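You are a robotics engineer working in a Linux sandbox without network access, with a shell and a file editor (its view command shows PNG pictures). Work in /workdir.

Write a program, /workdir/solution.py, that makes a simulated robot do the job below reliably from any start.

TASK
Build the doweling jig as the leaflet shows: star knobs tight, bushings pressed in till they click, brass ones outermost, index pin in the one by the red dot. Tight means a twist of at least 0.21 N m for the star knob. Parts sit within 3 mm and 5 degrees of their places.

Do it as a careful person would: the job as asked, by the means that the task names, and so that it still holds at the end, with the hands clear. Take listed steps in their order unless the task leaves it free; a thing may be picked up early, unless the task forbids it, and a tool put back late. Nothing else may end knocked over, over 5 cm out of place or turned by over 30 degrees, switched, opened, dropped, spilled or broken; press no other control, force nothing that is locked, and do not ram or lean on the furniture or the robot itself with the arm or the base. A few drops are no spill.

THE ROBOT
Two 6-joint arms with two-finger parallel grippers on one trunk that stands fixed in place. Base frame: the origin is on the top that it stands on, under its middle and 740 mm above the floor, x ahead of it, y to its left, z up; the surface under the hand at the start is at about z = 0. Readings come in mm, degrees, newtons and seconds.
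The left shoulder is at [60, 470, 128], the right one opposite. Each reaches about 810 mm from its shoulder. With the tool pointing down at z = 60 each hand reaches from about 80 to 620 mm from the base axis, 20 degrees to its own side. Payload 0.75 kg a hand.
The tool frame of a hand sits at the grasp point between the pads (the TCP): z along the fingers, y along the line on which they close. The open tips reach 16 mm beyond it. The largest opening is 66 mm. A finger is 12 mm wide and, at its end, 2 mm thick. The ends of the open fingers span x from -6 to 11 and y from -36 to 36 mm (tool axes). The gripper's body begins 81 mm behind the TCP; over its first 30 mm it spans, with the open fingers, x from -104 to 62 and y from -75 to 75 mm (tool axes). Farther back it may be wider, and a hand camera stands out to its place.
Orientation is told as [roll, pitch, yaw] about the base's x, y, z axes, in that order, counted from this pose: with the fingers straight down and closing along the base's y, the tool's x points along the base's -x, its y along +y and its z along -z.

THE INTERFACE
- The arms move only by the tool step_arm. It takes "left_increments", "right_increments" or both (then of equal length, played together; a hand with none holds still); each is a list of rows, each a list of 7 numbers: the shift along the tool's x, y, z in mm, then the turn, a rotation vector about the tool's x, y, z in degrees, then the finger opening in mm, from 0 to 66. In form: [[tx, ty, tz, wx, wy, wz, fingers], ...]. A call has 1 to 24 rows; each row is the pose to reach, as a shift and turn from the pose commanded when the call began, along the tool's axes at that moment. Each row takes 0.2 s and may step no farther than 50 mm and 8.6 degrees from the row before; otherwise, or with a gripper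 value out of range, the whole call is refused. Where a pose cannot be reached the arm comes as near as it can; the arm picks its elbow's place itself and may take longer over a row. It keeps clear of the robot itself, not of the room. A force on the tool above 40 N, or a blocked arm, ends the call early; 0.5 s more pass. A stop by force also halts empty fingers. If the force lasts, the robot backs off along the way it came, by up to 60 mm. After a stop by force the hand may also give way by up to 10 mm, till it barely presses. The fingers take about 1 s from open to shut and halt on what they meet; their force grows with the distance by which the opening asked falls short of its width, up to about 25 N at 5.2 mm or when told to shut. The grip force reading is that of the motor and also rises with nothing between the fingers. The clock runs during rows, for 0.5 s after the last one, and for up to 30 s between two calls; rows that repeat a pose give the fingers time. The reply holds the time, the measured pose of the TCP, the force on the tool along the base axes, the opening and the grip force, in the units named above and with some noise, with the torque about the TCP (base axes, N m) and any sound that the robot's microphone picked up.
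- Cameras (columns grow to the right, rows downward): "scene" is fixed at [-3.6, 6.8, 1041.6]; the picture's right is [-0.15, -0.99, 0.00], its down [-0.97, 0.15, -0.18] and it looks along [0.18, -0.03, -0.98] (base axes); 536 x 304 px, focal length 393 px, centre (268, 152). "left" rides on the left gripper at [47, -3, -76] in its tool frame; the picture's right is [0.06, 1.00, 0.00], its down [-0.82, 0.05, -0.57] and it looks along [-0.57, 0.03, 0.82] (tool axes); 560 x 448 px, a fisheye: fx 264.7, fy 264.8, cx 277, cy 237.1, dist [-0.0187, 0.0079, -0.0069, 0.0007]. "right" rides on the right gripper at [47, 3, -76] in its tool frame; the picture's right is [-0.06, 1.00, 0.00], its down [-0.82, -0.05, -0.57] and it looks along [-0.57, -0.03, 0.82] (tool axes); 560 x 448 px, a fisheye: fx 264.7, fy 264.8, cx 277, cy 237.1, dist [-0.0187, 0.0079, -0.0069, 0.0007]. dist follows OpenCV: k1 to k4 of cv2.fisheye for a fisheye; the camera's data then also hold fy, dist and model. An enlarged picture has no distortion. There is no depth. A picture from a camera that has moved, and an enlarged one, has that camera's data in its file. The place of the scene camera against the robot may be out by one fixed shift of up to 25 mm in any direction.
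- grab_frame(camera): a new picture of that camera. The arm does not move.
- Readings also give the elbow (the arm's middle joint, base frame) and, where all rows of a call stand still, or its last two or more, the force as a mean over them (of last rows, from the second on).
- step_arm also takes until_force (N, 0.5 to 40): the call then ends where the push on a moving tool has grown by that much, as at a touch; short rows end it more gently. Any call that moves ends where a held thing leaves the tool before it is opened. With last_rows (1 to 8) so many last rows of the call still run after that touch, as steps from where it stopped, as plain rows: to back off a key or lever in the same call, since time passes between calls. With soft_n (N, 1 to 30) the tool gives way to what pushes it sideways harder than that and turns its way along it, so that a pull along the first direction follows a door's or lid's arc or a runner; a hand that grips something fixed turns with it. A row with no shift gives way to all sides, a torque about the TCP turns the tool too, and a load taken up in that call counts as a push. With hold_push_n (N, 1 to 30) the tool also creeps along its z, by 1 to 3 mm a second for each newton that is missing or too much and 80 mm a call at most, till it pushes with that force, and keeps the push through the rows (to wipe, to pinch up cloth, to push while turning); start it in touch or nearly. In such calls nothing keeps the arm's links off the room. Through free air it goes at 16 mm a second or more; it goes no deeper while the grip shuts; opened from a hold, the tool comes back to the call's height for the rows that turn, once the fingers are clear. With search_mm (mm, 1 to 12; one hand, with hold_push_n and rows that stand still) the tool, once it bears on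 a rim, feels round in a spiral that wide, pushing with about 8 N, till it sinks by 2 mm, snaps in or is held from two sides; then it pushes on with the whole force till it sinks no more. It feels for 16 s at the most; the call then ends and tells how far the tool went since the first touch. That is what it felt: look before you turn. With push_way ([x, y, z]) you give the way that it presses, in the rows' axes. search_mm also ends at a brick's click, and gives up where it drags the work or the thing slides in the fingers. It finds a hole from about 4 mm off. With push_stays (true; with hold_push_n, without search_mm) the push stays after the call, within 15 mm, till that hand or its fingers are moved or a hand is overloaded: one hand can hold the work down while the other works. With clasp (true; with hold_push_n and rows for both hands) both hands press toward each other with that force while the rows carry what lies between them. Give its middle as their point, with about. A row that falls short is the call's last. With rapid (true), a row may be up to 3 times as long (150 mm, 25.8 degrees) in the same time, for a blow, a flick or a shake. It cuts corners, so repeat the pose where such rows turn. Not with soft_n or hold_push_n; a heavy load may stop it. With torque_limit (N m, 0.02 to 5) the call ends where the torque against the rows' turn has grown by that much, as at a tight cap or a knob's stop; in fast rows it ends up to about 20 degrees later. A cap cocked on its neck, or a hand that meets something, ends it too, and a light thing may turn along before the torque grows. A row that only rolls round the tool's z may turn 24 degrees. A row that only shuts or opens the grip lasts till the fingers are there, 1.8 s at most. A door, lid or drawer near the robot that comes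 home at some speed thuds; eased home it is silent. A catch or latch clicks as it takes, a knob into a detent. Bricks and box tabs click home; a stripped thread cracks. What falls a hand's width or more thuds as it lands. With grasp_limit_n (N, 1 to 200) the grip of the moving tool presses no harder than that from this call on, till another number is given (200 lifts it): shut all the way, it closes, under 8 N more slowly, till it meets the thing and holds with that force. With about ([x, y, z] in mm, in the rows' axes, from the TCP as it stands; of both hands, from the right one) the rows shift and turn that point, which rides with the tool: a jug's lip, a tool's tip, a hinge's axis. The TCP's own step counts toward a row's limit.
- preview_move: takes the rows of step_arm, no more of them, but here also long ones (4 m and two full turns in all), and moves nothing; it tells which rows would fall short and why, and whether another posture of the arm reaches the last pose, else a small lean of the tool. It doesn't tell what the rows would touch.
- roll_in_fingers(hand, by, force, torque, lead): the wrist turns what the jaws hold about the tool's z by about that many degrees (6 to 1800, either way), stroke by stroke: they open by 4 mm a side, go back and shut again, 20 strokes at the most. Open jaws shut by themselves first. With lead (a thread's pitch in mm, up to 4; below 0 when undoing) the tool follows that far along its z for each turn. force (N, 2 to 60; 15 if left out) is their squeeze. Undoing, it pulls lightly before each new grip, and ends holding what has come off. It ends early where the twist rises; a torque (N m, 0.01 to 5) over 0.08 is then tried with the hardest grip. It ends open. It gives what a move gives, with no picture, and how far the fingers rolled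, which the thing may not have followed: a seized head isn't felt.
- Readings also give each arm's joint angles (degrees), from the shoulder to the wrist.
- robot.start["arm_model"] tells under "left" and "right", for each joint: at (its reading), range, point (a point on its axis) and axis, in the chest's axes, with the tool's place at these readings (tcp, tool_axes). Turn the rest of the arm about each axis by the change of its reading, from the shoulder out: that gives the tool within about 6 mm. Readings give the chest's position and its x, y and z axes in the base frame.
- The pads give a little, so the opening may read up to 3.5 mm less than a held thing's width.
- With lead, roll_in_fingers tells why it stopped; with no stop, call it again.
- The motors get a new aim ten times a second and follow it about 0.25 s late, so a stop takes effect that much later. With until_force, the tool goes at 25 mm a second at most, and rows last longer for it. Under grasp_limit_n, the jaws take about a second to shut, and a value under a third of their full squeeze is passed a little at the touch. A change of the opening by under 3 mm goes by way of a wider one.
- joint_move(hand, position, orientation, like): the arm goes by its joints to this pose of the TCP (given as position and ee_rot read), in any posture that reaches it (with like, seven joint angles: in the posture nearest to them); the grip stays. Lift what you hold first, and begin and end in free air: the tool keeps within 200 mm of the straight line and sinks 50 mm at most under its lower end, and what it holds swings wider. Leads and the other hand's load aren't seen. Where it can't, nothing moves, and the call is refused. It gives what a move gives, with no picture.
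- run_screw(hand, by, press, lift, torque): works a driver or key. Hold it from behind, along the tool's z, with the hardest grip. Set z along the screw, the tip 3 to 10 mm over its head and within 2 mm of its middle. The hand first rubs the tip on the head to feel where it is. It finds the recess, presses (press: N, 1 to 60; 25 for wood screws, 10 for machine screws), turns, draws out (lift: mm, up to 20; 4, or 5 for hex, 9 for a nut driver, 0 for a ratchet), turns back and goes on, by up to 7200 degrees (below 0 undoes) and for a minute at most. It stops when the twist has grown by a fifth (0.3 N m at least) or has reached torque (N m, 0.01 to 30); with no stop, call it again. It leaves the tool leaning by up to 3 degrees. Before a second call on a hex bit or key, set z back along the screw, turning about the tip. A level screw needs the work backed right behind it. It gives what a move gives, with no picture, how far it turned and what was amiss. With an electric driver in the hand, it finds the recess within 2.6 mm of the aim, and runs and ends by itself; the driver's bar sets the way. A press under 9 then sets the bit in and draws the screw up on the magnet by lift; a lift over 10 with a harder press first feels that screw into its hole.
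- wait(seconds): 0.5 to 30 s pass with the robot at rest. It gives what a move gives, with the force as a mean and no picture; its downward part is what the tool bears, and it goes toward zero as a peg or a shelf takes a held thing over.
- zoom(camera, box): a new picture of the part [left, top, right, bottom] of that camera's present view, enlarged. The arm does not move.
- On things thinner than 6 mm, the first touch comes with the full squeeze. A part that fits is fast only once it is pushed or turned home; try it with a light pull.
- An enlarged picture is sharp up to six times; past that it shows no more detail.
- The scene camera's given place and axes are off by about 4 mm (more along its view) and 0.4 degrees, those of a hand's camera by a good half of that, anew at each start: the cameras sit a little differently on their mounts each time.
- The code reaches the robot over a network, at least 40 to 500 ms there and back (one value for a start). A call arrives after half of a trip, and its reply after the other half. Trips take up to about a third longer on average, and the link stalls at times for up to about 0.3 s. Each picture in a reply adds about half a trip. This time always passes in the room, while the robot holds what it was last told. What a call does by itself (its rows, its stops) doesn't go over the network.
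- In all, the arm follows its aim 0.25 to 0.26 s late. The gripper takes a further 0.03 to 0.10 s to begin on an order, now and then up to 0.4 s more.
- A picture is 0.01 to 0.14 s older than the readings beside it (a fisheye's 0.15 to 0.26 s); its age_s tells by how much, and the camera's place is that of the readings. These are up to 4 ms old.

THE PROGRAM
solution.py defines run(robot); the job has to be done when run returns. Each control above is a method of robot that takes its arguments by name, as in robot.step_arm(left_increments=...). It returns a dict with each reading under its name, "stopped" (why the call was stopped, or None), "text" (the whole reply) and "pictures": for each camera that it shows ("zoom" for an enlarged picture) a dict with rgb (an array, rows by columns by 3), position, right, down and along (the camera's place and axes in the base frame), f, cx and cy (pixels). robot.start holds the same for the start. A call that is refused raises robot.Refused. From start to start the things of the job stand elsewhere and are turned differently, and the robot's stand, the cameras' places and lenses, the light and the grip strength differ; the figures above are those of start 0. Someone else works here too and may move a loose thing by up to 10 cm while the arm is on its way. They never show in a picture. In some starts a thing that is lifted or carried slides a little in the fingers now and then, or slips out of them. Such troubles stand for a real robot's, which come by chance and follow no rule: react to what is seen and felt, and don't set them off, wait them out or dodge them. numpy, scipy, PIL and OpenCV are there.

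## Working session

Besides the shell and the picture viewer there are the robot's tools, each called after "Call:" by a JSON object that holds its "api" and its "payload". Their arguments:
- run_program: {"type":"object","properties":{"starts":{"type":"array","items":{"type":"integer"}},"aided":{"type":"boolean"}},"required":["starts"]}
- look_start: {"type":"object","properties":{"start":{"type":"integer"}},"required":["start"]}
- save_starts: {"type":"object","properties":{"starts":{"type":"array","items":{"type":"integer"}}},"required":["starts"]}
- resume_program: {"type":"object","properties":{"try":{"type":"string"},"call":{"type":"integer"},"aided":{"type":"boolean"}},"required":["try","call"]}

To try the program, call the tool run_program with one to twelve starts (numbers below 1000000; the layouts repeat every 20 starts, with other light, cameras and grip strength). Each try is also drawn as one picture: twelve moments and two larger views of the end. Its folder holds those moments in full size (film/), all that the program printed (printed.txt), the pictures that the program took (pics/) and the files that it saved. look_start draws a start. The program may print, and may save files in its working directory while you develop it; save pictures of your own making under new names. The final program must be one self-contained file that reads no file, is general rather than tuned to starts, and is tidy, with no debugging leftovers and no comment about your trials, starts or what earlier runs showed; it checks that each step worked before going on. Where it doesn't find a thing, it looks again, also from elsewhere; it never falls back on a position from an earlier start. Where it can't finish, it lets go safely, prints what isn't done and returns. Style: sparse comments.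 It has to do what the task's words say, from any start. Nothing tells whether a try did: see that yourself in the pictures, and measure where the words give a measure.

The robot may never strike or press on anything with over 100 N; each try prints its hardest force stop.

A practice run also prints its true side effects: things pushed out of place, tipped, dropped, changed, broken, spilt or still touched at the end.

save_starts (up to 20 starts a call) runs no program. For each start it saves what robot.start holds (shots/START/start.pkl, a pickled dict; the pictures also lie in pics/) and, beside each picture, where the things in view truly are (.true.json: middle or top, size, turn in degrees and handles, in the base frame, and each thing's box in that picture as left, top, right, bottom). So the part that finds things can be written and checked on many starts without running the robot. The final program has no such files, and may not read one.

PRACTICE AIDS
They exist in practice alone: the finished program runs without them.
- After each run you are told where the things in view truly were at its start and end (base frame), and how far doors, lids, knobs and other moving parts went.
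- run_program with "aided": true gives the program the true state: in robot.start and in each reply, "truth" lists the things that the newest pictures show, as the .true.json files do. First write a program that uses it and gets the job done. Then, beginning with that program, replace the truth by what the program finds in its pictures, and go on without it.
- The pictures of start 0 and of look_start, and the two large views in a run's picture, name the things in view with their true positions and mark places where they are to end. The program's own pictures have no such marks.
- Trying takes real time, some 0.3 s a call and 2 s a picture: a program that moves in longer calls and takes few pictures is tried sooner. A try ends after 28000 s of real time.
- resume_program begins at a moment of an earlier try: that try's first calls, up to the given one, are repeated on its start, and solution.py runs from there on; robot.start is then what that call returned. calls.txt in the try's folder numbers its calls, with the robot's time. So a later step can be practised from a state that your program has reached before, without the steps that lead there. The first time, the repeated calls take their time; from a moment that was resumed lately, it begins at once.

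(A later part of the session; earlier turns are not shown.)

```bash
cd /workdir && wc -l src/*.py && cat build.py && cat devtail.py && cat ed.py
```

```text
   99 src/a_geom.py
  233 src/b_shapes.py
  182 src/c_view.py
  134 src/d_belief.py
  251 src/e_arm.py
  101 src/f_cell.py
  101 src/g_search.py
  105 src/h_move.py
  190 src/i_find.py
  355 src/j_job.py
 1751 total
import glob,sys
parts=[open(f).read() for f in sorted(glob.glob('/workdir/src/[a-z]_*.py'))]
if sys.argv[1:]:
    parts.append('\n\n'+open('/workdir/devtail.py').read())
    for a in sys.argv[2:]: parts.append('\n'+(open(a).read() if a.endswith('.py') else a)+'\n')
open('/workdir/solution.py','w').write(''.join(parts))
compile(''.join(parts),'solution.py','exec')
# ---- development harness
import pickle, os, time, sys, traceback, copyreg, builtins
np.set_printoptions(suppress=True, linewidth=200, precision=1)
LOG = []; TAP = None; _out = open('detail.txt', 'w')
_print = builtins.print
def print(*a, **k):
    _print(*a, **k, file=_out); _out.flush()
    if a and not str(a[0]).startswith(' '): _print('#%d' % TAP.n, *a, **k)
class Tap:
    def __init__(s, robot):
        s.r = robot; s.start = robot.start; s.Refused = robot.Refused; s.n = 0; s.last = robot.start
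    def __getattr__(s, name):
        if name.startswith('__'): raise AttributeError(name)
        def f(**k):
            s.n += 1
            r = getattr(s.r, name)(**k)
            e = {a: b for a, b in r.items() if a != 'pictures'}
            e['cams'] = {c: {a: b for a, b in p.items() if a != 'rgb'} for c, p in r.get('pictures', {}).items()}
            LOG.append((name, k, e))
            if 'left_position' in r:
                s.last = r
                tail = [l for l in r['text'].split('chest axes')[-1].split('\n')[1:] if l.strip() and 'stops so far' not in l and not l.startswith('stopped')]
                if tail: print('  #%d %s: %s' % (s.n, name, ' | '.join(tail)[:300]))
            if r.get('stopped'): print('  #%d %s STOP: %s' % (s.n, name, r['stopped'][:120]))
            return r
        return f
_bf = best_fit
def best_fit(view, shape, T, cov, hidden, spread=None):
    fit = _bf(view, shape, T, cov, hidden, spread)
    view.__dict__.setdefault('fits', []).append(fit)
    return fit
def fitinfo(f): return 'none' if f is None else 'q%.2f n%d s%.0f' % (f.quality, f.count, f.surprise)
_match = Cell.match
def _m(self, view, part, *a, **k):
    cam = lambda: view.arm.camera(view.q).T
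    before = inv(cam()) @ part.T; n = len(view.__dict__.get('fits', []))
    ok = _match(self, view, part, *a, **k)
    d = cam()[:3, :3] @ ((inv(cam()) @ part.T)[:3, 3] - before[:3, 3])
    if ok is not None: print('  #%d match %s %s' % (view.n, part.name, 'ok ' if ok else 'BAD'), ' / '.join(map(fitinfo, view.fits[n:])), d, *(['grip', part.local[:3, 3], 'tilt %.1f' % (180 - tilt_of(part.local))] if isinstance(part.parent, Arm) else []))
    draw_fits(view)
    return ok
Cell.match = _m
_trial = Cell.trial
def _t(self, view, kind, *a, **k):
    f = _trial(self, view, kind, *a, **k); print('  #%d trial %s' % (view.n, kind.name), fitinfo(f)); draw_fits(view); return f
Cell.trial = _t
_pic = Cell.picture
def _p(self, *a, **k):
    v = _pic(self, *a, **k); v.n = TAP.n; return v
Cell.picture = _p
def draw_fits(v):
    im = v.rgb[:, :, ::-1].copy()
    for f in v.fits:
        if f is None or not f.count: continue
        for u, m in zip(v.project(apply(f.T, f.X)), f.met):
            cv2.circle(im, tuple(int(x) for x in np.round(u * 16)), 14, (0, 255, 0) if m > .5 else (0, 0, 255), -1, cv2.LINE_AA, 4)
    cv2.imwrite('fit%04d.jpg' % v.n, im)
def report(arm, T, tip, tag):
    d = apply(arm.T, tip) - apply(T, tip); print('  #%d' % TAP.n, tag, d, gap(T, arm.T)[3:] / DEG, 'F', arm.force, 'w', arm.opening)
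class Pick(pickle.Pickler):
    def persistent_id(s, o):
        if isinstance(o, Tap): return 'robot'
        if isinstance(o, type) and globals().get(o.__name__) is o and o.__module__ == Cell.__module__: return 'class ' + o.__name__
        if isinstance(o, (Shape, Kind)):
            for k, v in globals().items():
                if v is o: return 'class ' + k
                if isinstance(v, Kind) and v.shape is o: return 'shape ' + k
class Unpick(pickle.Unpickler):
    def persistent_load(s, p): return TAP if p == 'robot' else globals()[p[6:]] if p[:5] == 'class' else globals()[p[6:]].shape
def checkpoint(obj, tag):
    with open('ck_%s.pkl' % tag, 'wb') as f:
        p = Pick(f); p.dispatch_table = {c: (lambda o: (copyreg._reconstructor, (type(o), object, None), o.__dict__)) for c in globals().values() if isinstance(c, type) and c.__module__ == Cell.__module__}
        p.dump((TAP.n, obj))
def restore(path):
    n, obj = Unpick(open(path, 'rb')).load(); TAP.n = n
    return obj
RESUME = None; UNTIL = 99
_persist, _recover, _init, _steps, _run = Job.persist, Job.recover, Job.__init__, Job.steps, run
def _ps(self, step, *a):
    self.stepno = getattr(self, 'stepno', -1) + 1
    if self.stepno >= UNTIL: raise Trouble('dev stop')
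    checkpoint(self, str(TAP.n)); print(' == step %d %s call %d t %.0f' % (self.stepno, step.__name__, TAP.n, TAP.last['t']))
    r = _persist(self, step, *a)
    if self.stepno == 0: print('  found', [(p.name[:7], p.T[:3, 3].round().astype(int).tolist()) if p.known else (p.name, None) for p in self.parts], 'wall', self.wall, 'leaflets', [(T[:2, 3], round(yaw_of(T))) for s, T in self.fixtures[3:]])
    return r
def _rc(self):
    checkpoint(self, '%d_r' % TAP.n); _recover(self)
def _in(self, robot):
    if not RESUME: return _init(self, robot)
    old = restore(RESUME); self.__dict__ = old.__dict__
    for arm in self.arms: arm.cell = self
    self.first = self.stepno; self.stepno -= 1
    if RESUME.endswith('_r.pkl'): _recover(self)
Job.persist, Job.recover, Job.__init__ = _ps, _rc, _in
Job.steps = lambda self: _steps(self)[getattr(self, 'first', 0):]
def run(robot):
    global TAP
    TAP = Tap(robot); t0 = time.time()
    LOG.append(('start', {}, {a: b for a, b in robot.start.items() if a != 'pictures'}))
    LOG[0][2]['cams0'] = {c: {a: b for a, b in p.items() if a != 'rgb'} for c, p in robot.start.get('pictures', {}).items()}
    try:
        _run(TAP)
    except Exception:
        print(traceback.format_exc()[-900:])
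    finally:
        pickle.dump(LOG, open('log.pkl', 'wb'))
        print('sim %.0f s' % TAP.last.get('t', 0), 'real %.0f s' % (time.time() - t0), 'cpu %.0f s' % time.process_time())
def sub(f,a,b):
    f=[x for x in __import__('glob').glob('/workdir/src/%s_*.py'%f)][0] if len(f)==1 else f
    s=open(f).read(); assert s.count(a)==1,(f,a[:70],s.count(a)); open(f,'w').write(s.replace(a,b))
def cut(f,a,b,new):
    f=[x for x in __import__('glob').glob('/workdir/src/%s_*.py'%f)][0] if len(f)==1 else f
    s=open(f).read(); assert s.count(a)==1,(f,a,s.count(a)); i=s.index(a); j=s.index(b,i+1) if b else len(s); open(f,'w').write(s[:i]+new+s[j:])
```

```bash
cd /workdir && cat src/j_job.py
```

```text
# ---------------------------------------------------------------- the job

TRIES = 5
TIGHT = 0.35
FINGERTIP = np.array([0, 0, TIP_Z])


class Job(Finder):
    """The steps of the leaflet."""

    def free_map(self, skip):
        """How far each spot of the bench lies from what stands on it."""
        taken = self.clutter | np.any([self.room(grid(BENCH_X, BENCH_Y, z), skip) < 2 for z in (6, 18, 35)], 0)
        return 4 * ndimage.distance_transform_edt(~taken)

    def choose_site(self):
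        """A pose for the fence where both hands reach the studs and the knobs can be turned."""
        sites = [flat(x, y, FENCE_H, deg) for x, y, deg in product(range(170, 340, 8), range(-104, 105, 8), range(0, 360, 10))]
        sites = np.array([self.fence.T, self.fence.T @ flat(0, 0, 0, 180)] + sites)
        outline = [(x, y, 0) for x in np.linspace(-130, 130, 14) for y in (-40, -11, 18)]
        X = np.array([(STUD_X, 0, 0), (-STUD_X, 0, 0)] + outline) @ sites[:, :3, :3].transpose(0, 2, 1) + sites[:, None, :3, 3]
        cells = [(X[..., 0] - BENCH_X[0]) / 4, (X[..., 1] - BENCH_Y[0]) / 4]
        low = ndimage.map_coordinates(self.free_map([self.fence]), cells, order=1).min(1)
        high = self.room(X[:, :2] + [0, 0, 135]).min(1)
        left, right = (np.linalg.norm((X - arm.shoulder)[..., :2], axis=2) for arm in self.arms)
        costs = (2 * lack(low, 28) + 40 * lack(low, 10) + 0.7 * lack(high, 140) + 10 * lack(high, 105)
                 + lack(540, right[:, :2].max(1)) + 10 * lack(564, right[:, :2].max(1)) + 0.1 * right[:, 2:].mean(1)
                 + 0.5 * lack(555, left[:, :2].max(1)) + 10 * lack(600, left[:, :2].max(1)))
        costs[:2] -= 15
        k = costs.argmin()
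        print("   site", k, sites[k][:2, 3], round(yaw_of(sites[k])), "cost %.0f low %.0f high %.0f left %.0f right %.0f" % (costs[k], low[k], high[k], left[k, :2].max(), right[k, :2].max()))
        return sites[k]

    def free_spot(self, arm, part):
        """A pose on the bench where the part can be put down and taken up again at ease."""
        X = grid(BENCH_X, BENCH_Y, 0)
        reach = np.linalg.norm((X - arm.shoulder)[..., :2], axis=2)
        need = np.linalg.norm(part.shape.cloud()[:, :2], axis=1).max() + 35
        costs = (5 * lack(self.free_map([part]), need) + lack(self.room(X + [0, 0, 120], [part]), 140) + lack(reach, 290)
                 + lack(480, reach) + 5 * lack(450, abs(X[..., 1])) + 0.05 * np.linalg.norm(X - part.T[:3, 3], axis=2))
        return flat(*X.reshape(-1, 3)[costs.argmin(), :2], part.kind.height, yaw_of(part.T))

    # ---- taking up and putting down

    def locate(self, part):
        if not part.placed:
            self.find(part.root if part.known else part)

    def fetch(self, part, target, leans=LEANS):
        """The arm that holds the part, which is taken up first if need be."""
        if part.known and isinstance(part.parent, Arm):
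            return part.parent
        self.locate(part)
        grasp = self.best_grasp(part, target, leans)
        if grasp is None:
            raise Trouble(f"no hand can take the {part.name} to its place")
        arm, grip, deg = grasp
        if not part.kind.big:
            part.turn(deg)
            grip = grip @ flat(0, 0, 0, deg)
        self.take(arm, part, grip)
        return arm

    def take(self, arm, part, grip):
        kind = part.kind

        def goal(mm=0.0):
            return raised(part.T @ inv(grip), mm)
        self.travel(arm, goal(kind.depth + 20), kind.opening)
        if part.parent is self.block:
            self.sight(arm, self.block)
        self.sight(arm, part)
        over = arm.eased(goal(kind.depth + 6))
        arm.follow(arm.line(arm.T, over) + arm.line(over, arm.short_of(goal(), 5))[1:], 12)
        arm.aim(goal(), FINGERTIP, 0.6)
        for _ in range(2):
            if arm.T[2, 3] > goal(1)[2, 3]:
                arm.dip(goal(), FINGERTIP, touching=True)
        miss = gap(goal(), arm.T)
        if np.linalg.norm(miss[:3]) > 4:
            raise Trouble(f"the fingers did not get round the {part.name}")
        arm.fingers(0)
        if not arm.grips(kind):
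            arm.fingers(kind.opening)
            part.lose()
            raise Trouble(f"the fingers missed the {part.name}")
        part.hand_to(arm, doubt([0.7, 0.7 + abs(miss[1]), 0.7], [1, 2, 2]))
        arm.held = part
        arm.rise(kind.draw + 6, 8, rest=2)
        self.check_grip(arm)

    def check_grip(self, arm, around=()):
        """Measures how the held part lies between the fingers."""
        part = arm.held
        part.loosen([0.15, 0.1, 0.15], [0.2, 0.5, 0.2])
        view = self.picture(arm, None if part.kind.big else np.vstack([*(ball(p, 5) for p in part.cloud()), *around]))
        if not arm.grips(part.kind) or not (self.match(view, part, SLID) or self.match(view, part, 6 * SLID)):
            raise Trouble(f"the {part.name} has slipped in the fingers")
        return view

    def let_go(self, arm):
        part = arm.held
        part.hand_to(None, doubt([1, 1, 2], 1))
        arm.held = None
        arm.fingers(part.kind.opening)

    def put_down(self, arm, target):
        part = arm.held
        deg = self.best_turn(arm, part, part.local, target)[1]

        def goal(mm):
            return raised(target @ flat(0, 0, 0, deg) @ inv(part.local), mm)
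        self.travel(arm, goal(45))
        self.check_grip(arm)
        low = part.kind.clearance(part.local)
        for mm, pace in ((low + 6, 8), (low - 2, 3)):
            arm.go(goal(mm), pace, touching=True)
            if arm.T[2, 3] > goal(mm + 6)[2, 3]:
                self.clutter |= part.shape.distance(apply(inv(target), grid(BENCH_X, BENCH_Y, target[2, 3] - 1))) < 0
                raise Trouble(f"something lies under the {part.name}")
        self.let_go(arm)
        part.rests()
        arm.rise(part.kind.depth + 25, rest=2)
        self.sight(arm, part)

    # ---- fitting

    def sight_studs(self, arm, over):
        """The held plate would hide the fence from above, so each stud is looked at from beside it."""
        aside = 80 * np.sign(over[:3, 1] @ (arm.shoulder - over[:3, 3]))
        for along in (90, -70):
            views = [arm.eased(raised(over @ pose([along, aside, 0]), mm)) for mm in (0, 40, 80)]
            X = np.vstack([hand_cloud(OPEN), apply(arm.held.local, PLATE.shape.cloud())])
            self.travel(arm, max(views, key=lambda T: min(self.room(apply(T, X), [arm.held]).min(), 10)))
            self.sight(arm, self.fence)

    def enter(self, arm, seat, deg=None):
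        """Lines the held part up with its seat on the fence and starts it in. Gives the tool's pose by height."""
        part, kind = arm.held, arm.held.kind
        self.locate(self.jig)
        if deg is None:
            cost, deg = self.best_turn(arm, part, part.local, self.fence.T @ seat)
            if cost >= UNFIT:
                self.put_down(arm, self.free_spot(arm, part))
                raise Trouble(f"the {part.name} cannot be set in with this grip")

        def goal(mm=0.0):
            return raised(self.fence.T @ seat @ flat(0, 0, 0, deg) @ inv(part.local), kind.entry + mm)

        def depth():
            return (apply(goal(), tip) - apply(arm.T, tip))[2]
        if kind.big:
            self.sight_studs(arm, goal(24))
        self.travel(arm, arm.eased(goal(24)))
        if not kind.big:
            self.sight(arm, self.jig)
        arm.go(arm.short_of(goal(), 7), 12, rest=2)
        self.match(self.check_grip(arm, [ball(apply(self.fence.T @ seat, [0, 0, -kind.height / 2]), 24)]), self.jig)
        tip = apply(part.local, [0, 0, -kind.height])
        if np.linalg.norm(gap(arm.T, arm.short_of(goal(), 7))[:3]) > 4 or depth() > -2:
            arm.go(arm.short_of(goal(), 7), 6)
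        arm.aim(goal(), tip, 0.45 if kind.big else 0.3, 0.2 if kind.big else 3)
        report(arm, goal(), tip, "aimed")
        arm.dip(goal(-3.5), tip, touching=True)
        report(arm, goal(), tip, "dipped")
        for mm in (1.0, 1.9) * (kind is not KNOB):
            if depth() < 2.2:
                arm.wiggle(goal(), tip, mm, 6 if kind.big else 3)
                report(arm, goal(), tip, "wiggled")
        if depth() < 2.0 and kind is not KNOB:
            self.fence.loosen([1, 1, 0], [0, 0, 0.5])
            raise Trouble(f"the {part.name} did not go in")
        return goal

    def leave(self, arm, seat, play):
        part = arm.held
        self.let_go(arm)
        part.put(self.fence, seat, play)
        self.fence.loosen([1, 1, 0], [0, 0, 0.5])
        arm.rise(part.kind.depth + 18, 8, rest=2)

    def inspect(self, part):
        """Looks whether a part that was let go sits in its seat."""
        self.locate(self.jig)
        arm = min(self.arms, key=lambda arm: np.linalg.norm((arm.T - part.T)[:3, 3]))
        if np.linalg.norm((arm.T - part.T)[:3, 3]) > 60:
            arm = self.nearest_arm(part.T[:3, 3])
            self.overlook(arm, part.cloud(), part.T[2, 3] + 50)
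        self.sight(arm, self.jig)
        if not part.kind.big:
            self.sight(arm, part, None)

    def lay_fence(self):
        for part in (self.fence, self.pin, *self.knobs):
            self.locate(part)
        site = self.choose_site()
        if self.fence.parent or apart(site, self.fence.T) > 1 or abs(wrap(yaw_of(inv(site) @ self.fence.T), 180)) > 1:
            self.put_down(self.fetch(self.fence, site), site)
        if abs(yaw_of(inv(site) @ self.fence.T)) > 90:
            self.fence.turn(180)

    def fit_plate(self):
        seat = pose([0, -STUD_Y, PLATE_H])
        if self.plate.parent is not self.fence:
            self.locate(self.fence)
            arm = self.fetch(self.plate, self.fence.T @ seat)
            goal = self.enter(arm, seat)
            arm.go(goal(-PLATE.entry - 1.5), 4, touching=True)
            report(arm, goal(-PLATE.entry), FINGERTIP, "down")
            self.leave(arm, seat, doubt([0.3, 0.3, 0.2], [0.2, 0.1, 0.15]))
        self.inspect(self.plate)

    def fit_washer(self, washer, x):
        seat = pose([x, 0, PLATE_H + WASHER.height])
        if washer.parent is not self.fence:
            self.locate(self.jig)
            arm = self.fetch(washer, self.fence.T @ seat)
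            goal = self.enter(arm, seat)
            arm.go(goal(WASHER.clearance(washer.local) + 0.5 - WASHER.entry), 3, touching=True)
            self.leave(arm, seat, doubt([0.3, 0.3, 0.3], 0.5))
        self.inspect(washer)

    def sweep(self, arm, seat, skip):
        """The widest range of the wrist's roll in which the hand turns freely over a stud."""
        p, rolls = (self.fence.T @ seat)[:3, 3], np.arange(-160, 161, 10)
        X = np.array([apply(facing(p, arm.bearing(p) + roll), hand_cloud(KNOB.opening)) for roll in rolls])
        runs, count = ndimage.label(self.room(X, skip).min(1) > 4)
        free = max((rolls[runs == k] for k in range(1, count + 1)), key=len, default=[0])
        if np.ptp(free) < 70:
            raise Trouble("there is no room to turn the knob")
        return free[0], free[-1]

    def fit_knob(self, knob, x):
        seat = pose([x, 0, PLATE_H + WASHER.height + KNOB.height])
        if knob.parent is not self.fence:
            self.locate(self.jig)
            self.locate(knob)
            target = self.fence.T @ seat
            if not knob.parent and self.best_grasp(knob, target, [0]) is None:
                spot = self.free_spot(self.nearest_arm(knob.T[:3, 3]), knob)
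                self.put_down(self.fetch(knob, spot), spot)
            arm = self.fetch(knob, target, [0])
            low, high = self.sweep(arm, seat, [knob, *self.washers])
            upright = facing(target[:3, 3], arm.bearing(target[:3, 3]) + high - 4)
            self.enter(arm, seat, yaw_of(inv(target) @ upright @ knob.local))
            self.tighten(arm, low, high)
            swing = adjoint(seat) @ doubt([1.5, 1.5, 0], [0, 0, 3]) @ adjoint(seat).T
            self.belief.loosen(self.fence, swing)
            self.leave(arm, seat @ flat(0, 0, 0, yaw_of(inv(self.fence.T) @ knob.T)), doubt([0.3, 0.3, 1], [0.5, 0.5, 15]))
        self.inspect(knob)

    def tighten(self, arm, low, high):
        """Turns the held knob down stroke by stroke. Near the end the hand bears on it, or the jig would turn along."""
        turned, steps, bearing = 0.0, 0, 0
        while not (steps > 1 and arm.twist > TIGHT):
            roll = arm.roll(arm.T)
            if turned > 2600 or steps > 16:
                self.let_go(arm)
                raise Trouble("the star knob does not get tight")
            push = 10 + steps // 4 * 4 if steps or turned + roll - low > 1400 else 0
            if roll - low < 12:
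                arm.fingers(KNOB.opening)
                arm.spin(-60 * ((high - roll + 5) // 60), then=0)
                bearing, steps = 0, min(steps, 1)
                print("   regrip", arm.T[:3, 3], arm.opening, "idle", round(arm.twist, 2), arm.force)
                continue
            if push != bearing:
                arm.play([arm.q], push=push)
                bearing = push
            if steps:
                arm.spin(3, 1.5)
                steps = steps + 1 if steps < 4 or arm.twist > 0.12 else 0
                print("   step %.2f" % arm.twist, arm.force, arm.T[:3, 3])
            else:
                deg = min(roll - low, 299)
                if arm.spin(deg, 13 if push else 22, lead=deg / 360 * PITCH, torque_limit=0.1)["stopped"]:
                    steps, bearing = 1, 0
                print("   stroke", round(turned + roll - arm.roll(arm.T)), arm.T[:3, 3], "twist %.2f" % arm.twist, arm.force)
            turned += roll - arm.roll(arm.T)
        print("   tight after", round(turned))

    def fit_bushing(self, bushing, x):
        seat = pose([x, SEAT_Y - STUD_Y, PLATE_H + HEAD_H])
        if bushing.parent is not self.fence:
            self.locate(self.jig)
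            arm = self.fetch(bushing, self.fence.T @ seat)
            goal, clicks = self.enter(arm, seat), self.clicks
            arm.go(goal(-9), 3, touching=True)
            for push in (6, 12, 20):
                if self.clicks == clicks:
                    arm.go(goal(-BUSHING.entry), 2, push=push)
                    report(arm, goal(-BUSHING.entry), FINGERTIP, "push %d" % push)
            self.leave(arm, seat, doubt([0.15, 0.15, 1.5], 0.5))
            print("   click", self.clicks - clicks)
        self.inspect(bushing)
        print("   height %.1f" % (bushing.local[2, 3] - seat[2, 3]))

    def fit_pin(self):
        seat = pose([BRASS_X[1], SEAT_Y - STUD_Y, PLATE_H + HEAD_H + PIN_HEAD_H])
        if self.pin.parent is not self.fence:
            self.locate(self.jig)
            arm = self.fetch(self.pin, self.fence.T @ seat)
            goal = self.enter(arm, seat)
            arm.go(goal(-PIN.entry - 1), 3, touching=True)
            report(arm, goal(-PIN.entry), FINGERTIP, "down")
            self.leave(arm, seat, doubt([0.2, 0.2, 1.5], 0.7))
        self.inspect(self.pin)
        print("   height %.1f" % (self.pin.local[2, 3] - seat[2, 3]))

    # ---- the whole

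    def recover(self):
        """Notes what has left the fingers and takes the hands up."""
        self.call("wait", seconds=0.5)
        for arm in self.arms:
            if arm.held and not arm.grips(arm.held.kind):
                part = arm.held
                self.let_go(arm)
                part.lose()
            if arm.T[2, 3] < 130:
                arm.rise(30, 8)

    def persist(self, step, *arguments):
        for left in reversed(range(TRIES)):
            try:
                return step(*arguments)
            except Trouble as trouble:
                if not left:
                    raise
                print(f"Trying again: {trouble}.")
                self.recover()

    def steps(self):
        studs = (STUD_X, -STUD_X)
        return ([("looking round", self.survey), ("fence", self.lay_fence), ("plate", self.fit_plate)]
                + [("washer", self.fit_washer, *pair) for pair in zip(self.washers, studs)]
                + [("star knob", self.fit_knob, *pair) for pair in zip(self.knobs, studs)]
                + [(part.name, self.fit_bushing, part, x) for part, x in zip(self.steel + self.brass, STEEL_X + BRASS_X)]
                + [("index pin", self.fit_pin)])


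def run(robot):
    job = Job(robot)
    steps = job.steps()
    try:
        while steps:
            job.persist(*steps[0][1:])
            steps.pop(0)
        print("The jig is built.")
    except Trouble as trouble:
        print(f"Stopped: {trouble}. Not done: {', '.join(step[0] for step in steps)}.")
    for arm in job.arms:
        job.park(arm)
```

Call:
{"api": "run_program", "payload": {"starts": [61,65,67,69,72,76]}}

```text
start 61: the program ran to its end; ended at 560 s after 231 calls; force stops 0; side effects: none; picture: runs/016_start61/film.png
truly, at the start (base frame, mm): beech jig fence middle [224.0, 8.0, 26.0], turned -134.0 degrees; drilled jig plate middle [246.0, 460.0, 13.0], turned -87.0 degrees; index pin middle [348.0, -311.0, 29.0], turned -109.0 degrees; thick washer middle [140.0, 305.0, 24.0], turned -90.0 degrees; thick washer middle [140.0, 255.0, 24.0], turned -90.0 degrees; brass drill bushing middle [381.0, -217.0, 35.0], turned -109.0 degrees; steel drill bushing middle [332.0, -200.0, 35.0], turned -109.0 degrees; steel drill bushing middle [282.0, -341.0, 35.0], turned -109.0 degrees; steel drill bushing middle [365.0, -264.0, 35.0], turned -109.0 degrees; steel drill bushing middle [299.0, -294.0, 35.0], turned -109.0 degrees; brass drill bushing middle [315.0, -247.0, 35.0], turned -109.0 degrees; star knob middle [194.0, -163.0, 12.0], turned -126.0 degrees; star knob middle [57.0, -155.0, 12.0], turned -31.0 degrees; leaflet middle [488.0, 96.0, 133.0], turned -97.0 degrees; bushing block middle [332.0, -279.0, 18.0], turned -109.0 degrees
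truly, at the end (base frame, mm): beech jig fence middle [224.0, 8.0, 26.0], turned -134.0 degrees; drilled jig plate middle [246.0, 460.0, 13.0], turned -87.0 degrees; index pin middle [348.0, -311.0, 29.0], turned -109.0 degrees; thick washer middle [140.0, 305.0, 24.0], turned -90.0 degrees; thick washer middle [140.0, 255.0, 24.0], turned -90.0 degrees; brass drill bushing middle [381.0, -217.0, 35.0], turned -109.0 degrees; steel drill bushing middle [332.0, -200.0, 35.0], turned -109.0 degrees; steel drill bushing middle [282.0, -341.0, 35.0], turned -109.0 degrees; steel drill bushing middle [365.0, -264.0, 35.0], turned -109.0 degrees; steel drill bushing middle [299.0, -294.0, 35.0], turned -109.0 degrees; brass drill bushing middle [315.0, -247.0, 35.0], turned -109.0 degrees; star knob middle [194.0, -163.0, 12.0], turned -126.0 degrees; star knob middle [57.0, -155.0, 12.0], turned -31.0 degrees; bushing block middle [332.0, -279.0, 18.0], turned -109.0 degrees; small primed panel middle [290.0, 750.0, 78.0], turned -90.0 degrees; leaflet middle [488.0, 96.0, 133.0], turned -97.0 degrees
#45 Trying again: the plate is nowhere to be seen.
#91 Trying again: the plate is nowhere to be seen.
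#137 Trying again: the plate is nowhere to be seen.
#183 Trying again: the plate is nowhere to be seen.
#229 Stopped: the plate is nowhere to be seen. Not done: looking round, fence, plate, washer, washer, star knob, star knob, steel bushing, steel bushing, steel bushing, steel bushing, brass bushing, brass bushing, index pin.
#231 sim 560 s real 716 s cpu 36 s

start 65: the program ran to its end; ended at 132 s after 57 calls; force stops 0; side effects: none; picture: runs/016_start65/film.png
truly, at the start (base frame, mm): beech jig fence middle [231.0, 58.0, 26.0], turned -125.0 degrees; drilled jig plate middle [231.0, 376.0, 16.0], turned 75.0 degrees; index pin middle [321.0, -202.0, 24.0], turned -150.0 degrees; thick washer middle [140.0, 305.0, 24.0], turned -90.0 degrees; thick washer middle [140.0, 255.0, 24.0], turned -90.0 degrees; brass drill bushing middle [243.0, -171.0, 35.0], turned -93.0 degrees; steel drill bushing middle [191.0, -169.0, 35.0], turned -93.0 degrees; steel drill bushing middle [183.0, -319.0, 35.0], turned -93.0 degrees; steel drill bushing middle [240.0, -221.0, 35.0], turned -93.0 degrees; steel drill bushing middle [186.0, -269.0, 35.0], turned -93.0 degrees; brass drill bushing middle [188.0, -219.0, 35.0], turned -93.0 degrees; star knob middle [104.0, -121.0, 12.0], turned 19.0 degrees; star knob middle [3.0, -192.0, 12.0], turned 54.0 degrees; leaflet middle [457.0, 87.0, 133.0], turned -95.0 degrees; bushing block middle [213.0, -245.0, 18.0], turned -93.0 degrees
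truly, at the end (base frame, mm): beech jig fence middle [231.0, 58.0, 26.0], turned -125.0 degrees; drilled jig plate middle [231.0, 376.0, 16.0], turned 75.0 degrees; index pin middle [321.0, -202.0, 24.0], turned -150.0 degrees; thick washer middle [140.0, 305.0, 24.0], turned -90.0 degrees; thick washer middle [140.0, 255.0, 24.0], turned -90.0 degrees; brass drill bushing middle [243.0, -171.0, 35.0], turned -93.0 degrees; steel drill bushing middle [191.0, -169.0, 35.0], turned -93.0 degrees; steel drill bushing middle [183.0, -319.0, 35.0], turned -93.0 degrees; steel drill bushing middle [240.0, -221.0, 35.0], turned -93.0 degrees; steel drill bushing middle [186.0, -269.0, 35.0], turned -93.0 degrees; brass drill bushing middle [188.0, -219.0, 35.0], turned -93.0 degrees; star knob middle [104.0, -121.0, 12.0], turned 19.0 degrees; star knob middle [3.0, -192.0, 12.0], turned 54.0 degrees; bushing block middle [213.0, -245.0, 18.0], turned -93.0 degrees; small primed panel middle [290.0, 750.0, 78.0], turned -90.0 degrees; small primed panel middle [220.0, 750.0, 78.0], turned -90.0 degrees
#48 Trying again: the right arm fell short of [-179.  -15.  150.].
#50 Trying again: step_arm was refused: row 1 steps farther than a row can; nothing moved.
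#52 Trying again: step_arm was refused: row 1 steps farther than a row can; nothing moved.
#54 Trying again: step_arm was refused: row 1 steps farther than a row can; nothing moved.
#56 Stopped: step_arm was refused: row 1 steps farther than a row can; nothing moved. Not done: looking round, fence, plate, washer, washer, star knob, star knob, steel bushing, steel bushing, steel bushing, steel bushing, brass bushing, brass bushing, index pin.
#57 ~^^^^^
  File "solution.py", line 1139, in park
    self.cross(arm, facing([310, np.sign(arm.shoulder[1]) * 410, 215], 0))
    ~~~~~~~~~~^^^^^^^^^^^^^^^^^^^^^^^^^^^^^^^^^^^^^^^^^^^^^^^^^^^^^^^^^^^^
  File "solution.py", line 1161, in cross
    arm.follow(best[1], opening=opening, rest=2)
    ~~~~~~~~~~^^^^^^^^^^^^^^^^^^^^^^^^^^^^^^^^^^
  File "solution.py", line 842, in follow
    reply = self.play(joints[1:], **options)
  File "solution.py", line 821, in play
    reply = self.send(rows + [[*rows[-1][:6], self.asked]] * rest, q + lag + bear, options)
  File "solution.py", line 766, in send
    reply = self.cell.call("step_arm", **{self.side + "_increments": np.array(rows).tolist()}, **options)
  File "solution.py", line 929, in call
    raise Trouble(f"{name} was refused: {refusal}") from refusal
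<run_path>.Trouble: step_arm was refused: row 1 steps farther than a row can; nothing moved

#57 sim 131 s real 173 s cpu 18 s

start 67: the program ran to its end; ended at 236 s after 98 calls; force stops 0; side effects: none; picture: runs/016_start67/film.png
truly, at the start (base frame, mm): beech jig fence middle [132.0, -13.0, 26.0], turned -84.0 degrees; drilled jig plate middle [416.0, 400.0, 6.0], turned 70.0 degrees; index pin middle [415.0, -256.0, 24.0], turned -116.0 degrees; thick washer middle [190.0, 305.0, 24.0], turned -90.0 degrees; thick washer middle [190.0, 255.0, 24.0], turned -90.0 degrees; brass drill bushing middle [296.0, -185.0, 35.0], turned -90.0 degrees; steel drill bushing middle [244.0, -185.0, 35.0], turned -90.0 degrees; steel drill bushing middle [244.0, -335.0, 35.0], turned -90.0 degrees; steel drill bushing middle [296.0, -235.0, 35.0], turned -90.0 degrees; steel drill bushing middle [244.0, -285.0, 35.0], turned -90.0 degrees; brass drill bushing middle [244.0, -235.0, 35.0], turned -90.0 degrees; star knob middle [150.0, -199.0, 12.0], turned -127.0 degrees; star knob middle [5.0, -241.0, 12.0], turned 137.0 degrees; small primed panel middle [340.0, 750.0, 78.0], turned -90.0 degrees; bushing block middle [270.0, -260.0, 18.0], turned -90.0 degrees; small primed panel middle [270.0, 750.0, 78.0], turned -90.0 degrees
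truly, at the end (base frame, mm): beech jig fence middle [132.0, -13.0, 26.0], turned -84.0 degrees; drilled jig plate middle [416.0, 400.0, 6.0], turned 70.0 degrees; index pin middle [415.0, -256.0, 24.0], turned -116.0 degrees; thick washer middle [190.0, 305.0, 24.0], turned -90.0 degrees; thick washer middle [190.0, 255.0, 24.0], turned -90.0 degrees; brass drill bushing middle [296.0, -185.0, 35.0], turned -90.0 degrees; steel drill bushing middle [244.0, -185.0, 35.0], turned -90.0 degrees; steel drill bushing middle [244.0, -335.0, 35.0], turned -90.0 degrees; steel drill bushing middle [296.0, -235.0, 35.0], turned -90.0 degrees; steel drill bushing middle [244.0, -285.0, 35.0], turned -90.0 degrees; brass drill bushing middle [244.0, -235.0, 35.0], turned -90.0 degrees; star knob middle [150.0, -199.0, 12.0], turned -127.0 degrees; star knob middle [5.0, -241.0, 12.0], turned 137.0 degrees; bushing block middle [270.0, -260.0, 18.0], turned -90.0 degrees; small primed panel middle [340.0, 750.0, 78.0], turned -90.0 degrees; small primed panel middle [270.0, 750.0, 78.0], turned -90.0 degrees
#45 Trying again: the plate is nowhere to be seen.
#91 Trying again: the right arm fell short of [-81.   4. 150.].
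#93 Trying again: step_arm was refused: row 1 steps farther than a row can; nothing moved.
#95 Trying again: step_arm was refused: row 1 steps farther than a row can; nothing moved.
#97 Stopped: step_arm was refused: row 1 steps farther than a row can; nothing moved. Not done: looking round, fence, plate, washer, washer, star knob, star knob, steel bushing, steel bushing, steel bushing, steel bushing, brass bushing, brass bushing, index pin.
#98 ~^^^^^
  File "solution.py", line 1139, in park
    self.cross(arm, facing([310, np.sign(arm.shoulder[1]) * 410, 215], 0))
    ~~~~~~~~~~^^^^^^^^^^^^^^^^^^^^^^^^^^^^^^^^^^^^^^^^^^^^^^^^^^^^^^^^^^^^
  File "solution.py", line 1161, in cross
    arm.follow(best[1], opening=opening, rest=2)
    ~~~~~~~~~~^^^^^^^^^^^^^^^^^^^^^^^^^^^^^^^^^^
  File "solution.py", line 842, in follow
    reply = self.play(joints[1:], **options)
  File "solution.py", line 821, in play
    reply = self.send(rows + [[*rows[-1][:6], self.asked]] * rest, q + lag + bear, options)
  File "solution.py", line 766, in send
    reply = self.cell.call("step_arm", **{self.side + "_increments": np.array(rows).tolist()}, **options)
  File "solution.py", line 929, in call
    raise Trouble(f"{name} was refused: {refusal}") from refusal
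<run_path>.Trouble: step_arm was refused: row 1 steps farther than a row can; nothing moved

#98 sim 235 s real 294 s cpu 22 s

start 69: the program ran to its end; ended at 103 s after 50 calls; force stops 0; side effects: none; picture: runs/016_start69/film.png
truly, at the start (base frame, mm): beech jig fence middle [309.0, -6.0, 26.0], turned 117.0 degrees; drilled jig plate middle [312.0, 420.0, 12.0], turned -11.0 degrees; index pin middle [398.0, -273.0, 29.0], turned -86.0 degrees; thick washer middle [190.0, 305.0, 24.0], turned -90.0 degrees; thick washer middle [190.0, 255.0, 24.0], turned -90.0 degrees; brass drill bushing middle [391.0, -173.0, 35.0], turned -86.0 degrees; steel drill bushing middle [340.0, -177.0, 35.0], turned -86.0 degrees; steel drill bushing middle [350.0, -327.0, 35.0], turned -86.0 degrees; steel drill bushing middle [395.0, -223.0, 35.0], turned -86.0 degrees; steel drill bushing middle [346.0, -277.0, 35.0], turned -86.0 degrees; brass drill bushing middle [343.0, -227.0, 35.0], turned -86.0 degrees; star knob middle [181.0, -64.0, 12.0], turned -101.0 degrees; star knob middle [84.0, -204.0, 12.0], turned 21.0 degrees; bushing block middle [371.0, -250.0, 18.0], turned -86.0 degrees; leaflet middle [518.0, 97.0, 133.0], turned -89.0 degrees
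truly, at the end (base frame, mm): beech jig fence middle [309.0, -6.0, 26.0], turned 117.0 degrees; drilled jig plate middle [312.0, 420.0, 12.0], turned -11.0 degrees; index pin middle [398.0, -273.0, 29.0], turned -86.0 degrees; thick washer middle [190.0, 305.0, 24.0], turned -90.0 degrees; thick washer middle [190.0, 255.0, 24.0], turned -90.0 degrees; brass drill bushing middle [391.0, -173.0, 35.0], turned -86.0 degrees; steel drill bushing middle [340.0, -177.0, 35.0], turned -86.0 degrees; steel drill bushing middle [350.0, -327.0, 35.0], turned -86.0 degrees; steel drill bushing middle [395.0, -223.0, 35.0], turned -86.0 degrees; steel drill bushing middle [346.0, -277.0, 35.0], turned -86.0 degrees; brass drill bushing middle [343.0, -227.0, 35.0], turned -86.0 degrees; star knob middle [181.0, -64.0, 12.0], turned -101.0 degrees; star knob middle [84.0, -204.0, 12.0], turned 21.0 degrees; small primed panel middle [340.0, 750.0, 78.0], turned -90.0 degrees; small primed panel middle [270.0, 750.0, 78.0], turned -90.0 degrees; leaflet middle [518.0, 97.0, 133.0], turned -89.0 degrees
#41 Trying again: the right arm fell short of [-76.   2. 150.].
#43 Trying again: step_arm was refused: row 1 steps farther than a row can; nothing moved.
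#45 Trying again: step_arm was refused: row 1 steps farther than a row can; nothing moved.
#47 Trying again: step_arm was refused: row 1 steps farther than a row can; nothing moved.
#49 Stopped: step_arm was refused: row 1 steps farther than a row can; nothing moved. Not done: looking round, fence, plate, washer, washer, star knob, star knob, steel bushing, steel bushing, steel bushing, steel bushing, brass bushing, brass bushing, index pin.
#50 ~^^^^^
  File "solution.py", line 1139, in park
    self.cross(arm, facing([310, np.sign(arm.shoulder[1]) * 410, 215], 0))
    ~~~~~~~~~~^^^^^^^^^^^^^^^^^^^^^^^^^^^^^^^^^^^^^^^^^^^^^^^^^^^^^^^^^^^^
  File "solution.py", line 1161, in cross
    arm.follow(best[1], opening=opening, rest=2)
    ~~~~~~~~~~^^^^^^^^^^^^^^^^^^^^^^^^^^^^^^^^^^
  File "solution.py", line 842, in follow
    reply = self.play(joints[1:], **options)
  File "solution.py", line 821, in play
    reply = self.send(rows + [[*rows[-1][:6], self.asked]] * rest, q + lag + bear, options)
  File "solution.py", line 766, in send
    reply = self.cell.call("step_arm", **{self.side + "_increments": np.array(rows).tolist()}, **options)
  File "solution.py", line 929, in call
    raise Trouble(f"{name} was refused: {refusal}") from refusal
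<run_path>.Trouble: step_arm was refused: row 1 steps farther than a row can; nothing moved

#50 sim 103 s real 137 s cpu 16 s

start 72: the program ran to its end; ended at 359 s after 143 calls; force stops 0; side effects: none; picture: runs/016_start72/film.png
truly, at the start (base frame, mm): beech jig fence middle [246.0, 57.0, 26.0], turned -87.0 degrees; drilled jig plate middle [357.0, 307.0, 16.0], turned -86.0 degrees; index pin middle [407.0, -295.0, 24.0], turned 108.0 degrees; thick washer middle [240.0, 305.0, 24.0], turned -90.0 degrees; thick washer middle [240.0, 255.0, 24.0], turned -90.0 degrees; brass drill bushing middle [323.0, -181.0, 35.0], turned -81.0 degrees; steel drill bushing middle [272.0, -189.0, 35.0], turned -81.0 degrees; steel drill bushing middle [294.0, -337.0, 35.0], turned -81.0 degrees; steel drill bushing middle [331.0, -231.0, 35.0], turned -81.0 degrees; steel drill bushing middle [286.0, -288.0, 35.0], turned -81.0 degrees; brass drill bushing middle [279.0, -239.0, 35.0], turned -81.0 degrees; star knob middle [202.0, -248.0, 12.0], turned 129.0 degrees; star knob middle [127.0, -293.0, 12.0], turned 125.0 degrees; bushing block middle [308.0, -259.0, 18.0], turned -81.0 degrees; leaflet middle [578.0, 45.0, 133.0], turned -101.0 degrees
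truly, at the end (base frame, mm): beech jig fence middle [246.0, 57.0, 26.0], turned -87.0 degrees; drilled jig plate middle [357.0, 307.0, 16.0], turned -86.0 degrees; index pin middle [407.0, -295.0, 24.0], turned 108.0 degrees; thick washer middle [240.0, 305.0, 24.0], turned -90.0 degrees; thick washer middle [240.0, 255.0, 24.0], turned -90.0 degrees; brass drill bushing middle [323.0, -181.0, 35.0], turned -81.0 degrees; steel drill bushing middle [272.0, -189.0, 35.0], turned -81.0 degrees; steel drill bushing middle [294.0, -337.0, 35.0], turned -81.0 degrees; steel drill bushing middle [331.0, -231.0, 35.0], turned -81.0 degrees; steel drill bushing middle [286.0, -288.0, 35.0], turned -81.0 degrees; brass drill bushing middle [279.0, -239.0, 35.0], turned -81.0 degrees; star knob middle [202.0, -248.0, 12.0], turned 129.0 degrees; star knob middle [127.0, -293.0, 12.0], turned 125.0 degrees; bushing block middle [308.0, -259.0, 18.0], turned -81.0 degrees
#73 Trying again: the index pin is nowhere to be seen.
#90 Trying again: the index pin is nowhere to be seen.
#107 Trying again: the index pin is nowhere to be seen.
#124 Trying again: the index pin is nowhere to be seen.
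#141 Stopped: the index pin is nowhere to be seen. Not done: fence, plate, washer, washer, star knob, star knob, steel bushing, steel bushing, steel bushing, steel bushing, brass bushing, brass bushing, index pin.
#143 sim 359 s real 459 s cpu 34 s

start 76: the program ran to its end; ended at 126 s after 56 calls; force stops 0; side effects: none; picture: runs/016_start76/film.png
truly, at the start (base frame, mm): beech jig fence middle [278.0, 85.0, 26.0], turned 126.0 degrees; drilled jig plate middle [47.0, 191.0, 6.0], turned -92.0 degrees; index pin middle [338.0, -204.0, 29.0], turned -82.0 degrees; thick washer middle [190.0, 305.0, 24.0], turned -90.0 degrees; thick washer middle [190.0, 255.0, 24.0], turned -90.0 degrees; brass drill bushing middle [325.0, -105.0, 35.0], turned -82.0 degrees; steel drill bushing middle [273.0, -112.0, 35.0], turned -82.0 degrees; steel drill bushing middle [293.0, -261.0, 35.0], turned -82.0 degrees; steel drill bushing middle [332.0, -155.0, 35.0], turned -82.0 degrees; steel drill bushing middle [287.0, -211.0, 35.0], turned -82.0 degrees; brass drill bushing middle [280.0, -162.0, 35.0], turned -82.0 degrees; star knob middle [172.0, -85.0, 12.0], turned 114.0 degrees; star knob middle [124.0, -192.0, 12.0], turned 22.0 degrees; leaflet middle [523.0, 20.0, 133.0], turned -99.0 degrees; bushing block middle [309.0, -183.0, 18.0], turned -82.0 degrees
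truly, at the end (base frame, mm): beech jig fence middle [278.0, 85.0, 26.0], turned 126.0 degrees; drilled jig plate middle [47.0, 191.0, 6.0], turned -92.0 degrees; index pin middle [338.0, -204.0, 29.0], turned -82.0 degrees; thick washer middle [190.0, 305.0, 24.0], turned -90.0 degrees; thick washer middle [190.0, 255.0, 24.0], turned -90.0 degrees; brass drill bushing middle [325.0, -105.0, 35.0], turned -82.0 degrees; steel drill bushing middle [273.0, -112.0, 35.0], turned -82.0 degrees; steel drill bushing middle [293.0, -261.0, 35.0], turned -82.0 degrees; steel drill bushing middle [332.0, -155.0, 35.0], turned -82.0 degrees; steel drill bushing middle [287.0, -211.0, 35.0], turned -82.0 degrees; brass drill bushing middle [280.0, -162.0, 35.0], turned -82.0 degrees; star knob middle [172.0, -85.0, 12.0], turned 114.0 degrees; star knob middle [124.0, -192.0, 12.0], turned 22.0 degrees; bushing block middle [309.0, -183.0, 18.0], turned -82.0 degrees; small primed panel middle [340.0, 750.0, 78.0], turned -90.0 degrees; small primed panel middle [270.0, 750.0, 78.0], turned -90.0 degrees
#47 Trying again: the right arm fell short of [-73. -10. 150.].
#49 Trying again: step_arm was refused: row 1 steps farther than a row can; nothing moved.
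#51 Trying again: step_arm was refused: row 1 steps farther than a row can; nothing moved.
#53 Trying again: step_arm was refused: row 1 steps farther than a row can; nothing moved.
#55 Stopped: step_arm was refused: row 1 steps farther than a row can; nothing moved. Not done: looking round, fence, plate, washer, washer, star knob, star knob, steel bushing, steel bushing, steel bushing, steel bushing, brass bushing, brass bushing, index pin.
#56 ~^^^^^
  File "solution.py", line 1139, in park
    self.cross(arm, facing([310, np.sign(arm.shoulder[1]) * 410, 215], 0))
    ~~~~~~~~~~^^^^^^^^^^^^^^^^^^^^^^^^^^^^^^^^^^^^^^^^^^^^^^^^^^^^^^^^^^^^
  File "solution.py", line 1161, in cross
    arm.follow(best[1], opening=opening, rest=2)
    ~~~~~~~~~~^^^^^^^^^^^^^^^^^^^^^^^^^^^^^^^^^^
  File "solution.py", line 842, in follow
    reply = self.play(joints[1:], **options)
  File "solution.py", line 821, in play
    reply = self.send(rows + [[*rows[-1][:6], self.asked]] * rest, q + lag + bear, options)
  File "solution.py", line 766, in send
    reply = self.cell.call("step_arm", **{self.side + "_increments": np.array(rows).tolist()}, **options)
  File "solution.py", line 929, in call
    raise Trouble(f"{name} was refused: {refusal}") from refusal
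<run_path>.Trouble: step_arm was refused: row 1 steps farther than a row can; nothing moved

#56 sim 125 s real 163 s cpu 21 s
```

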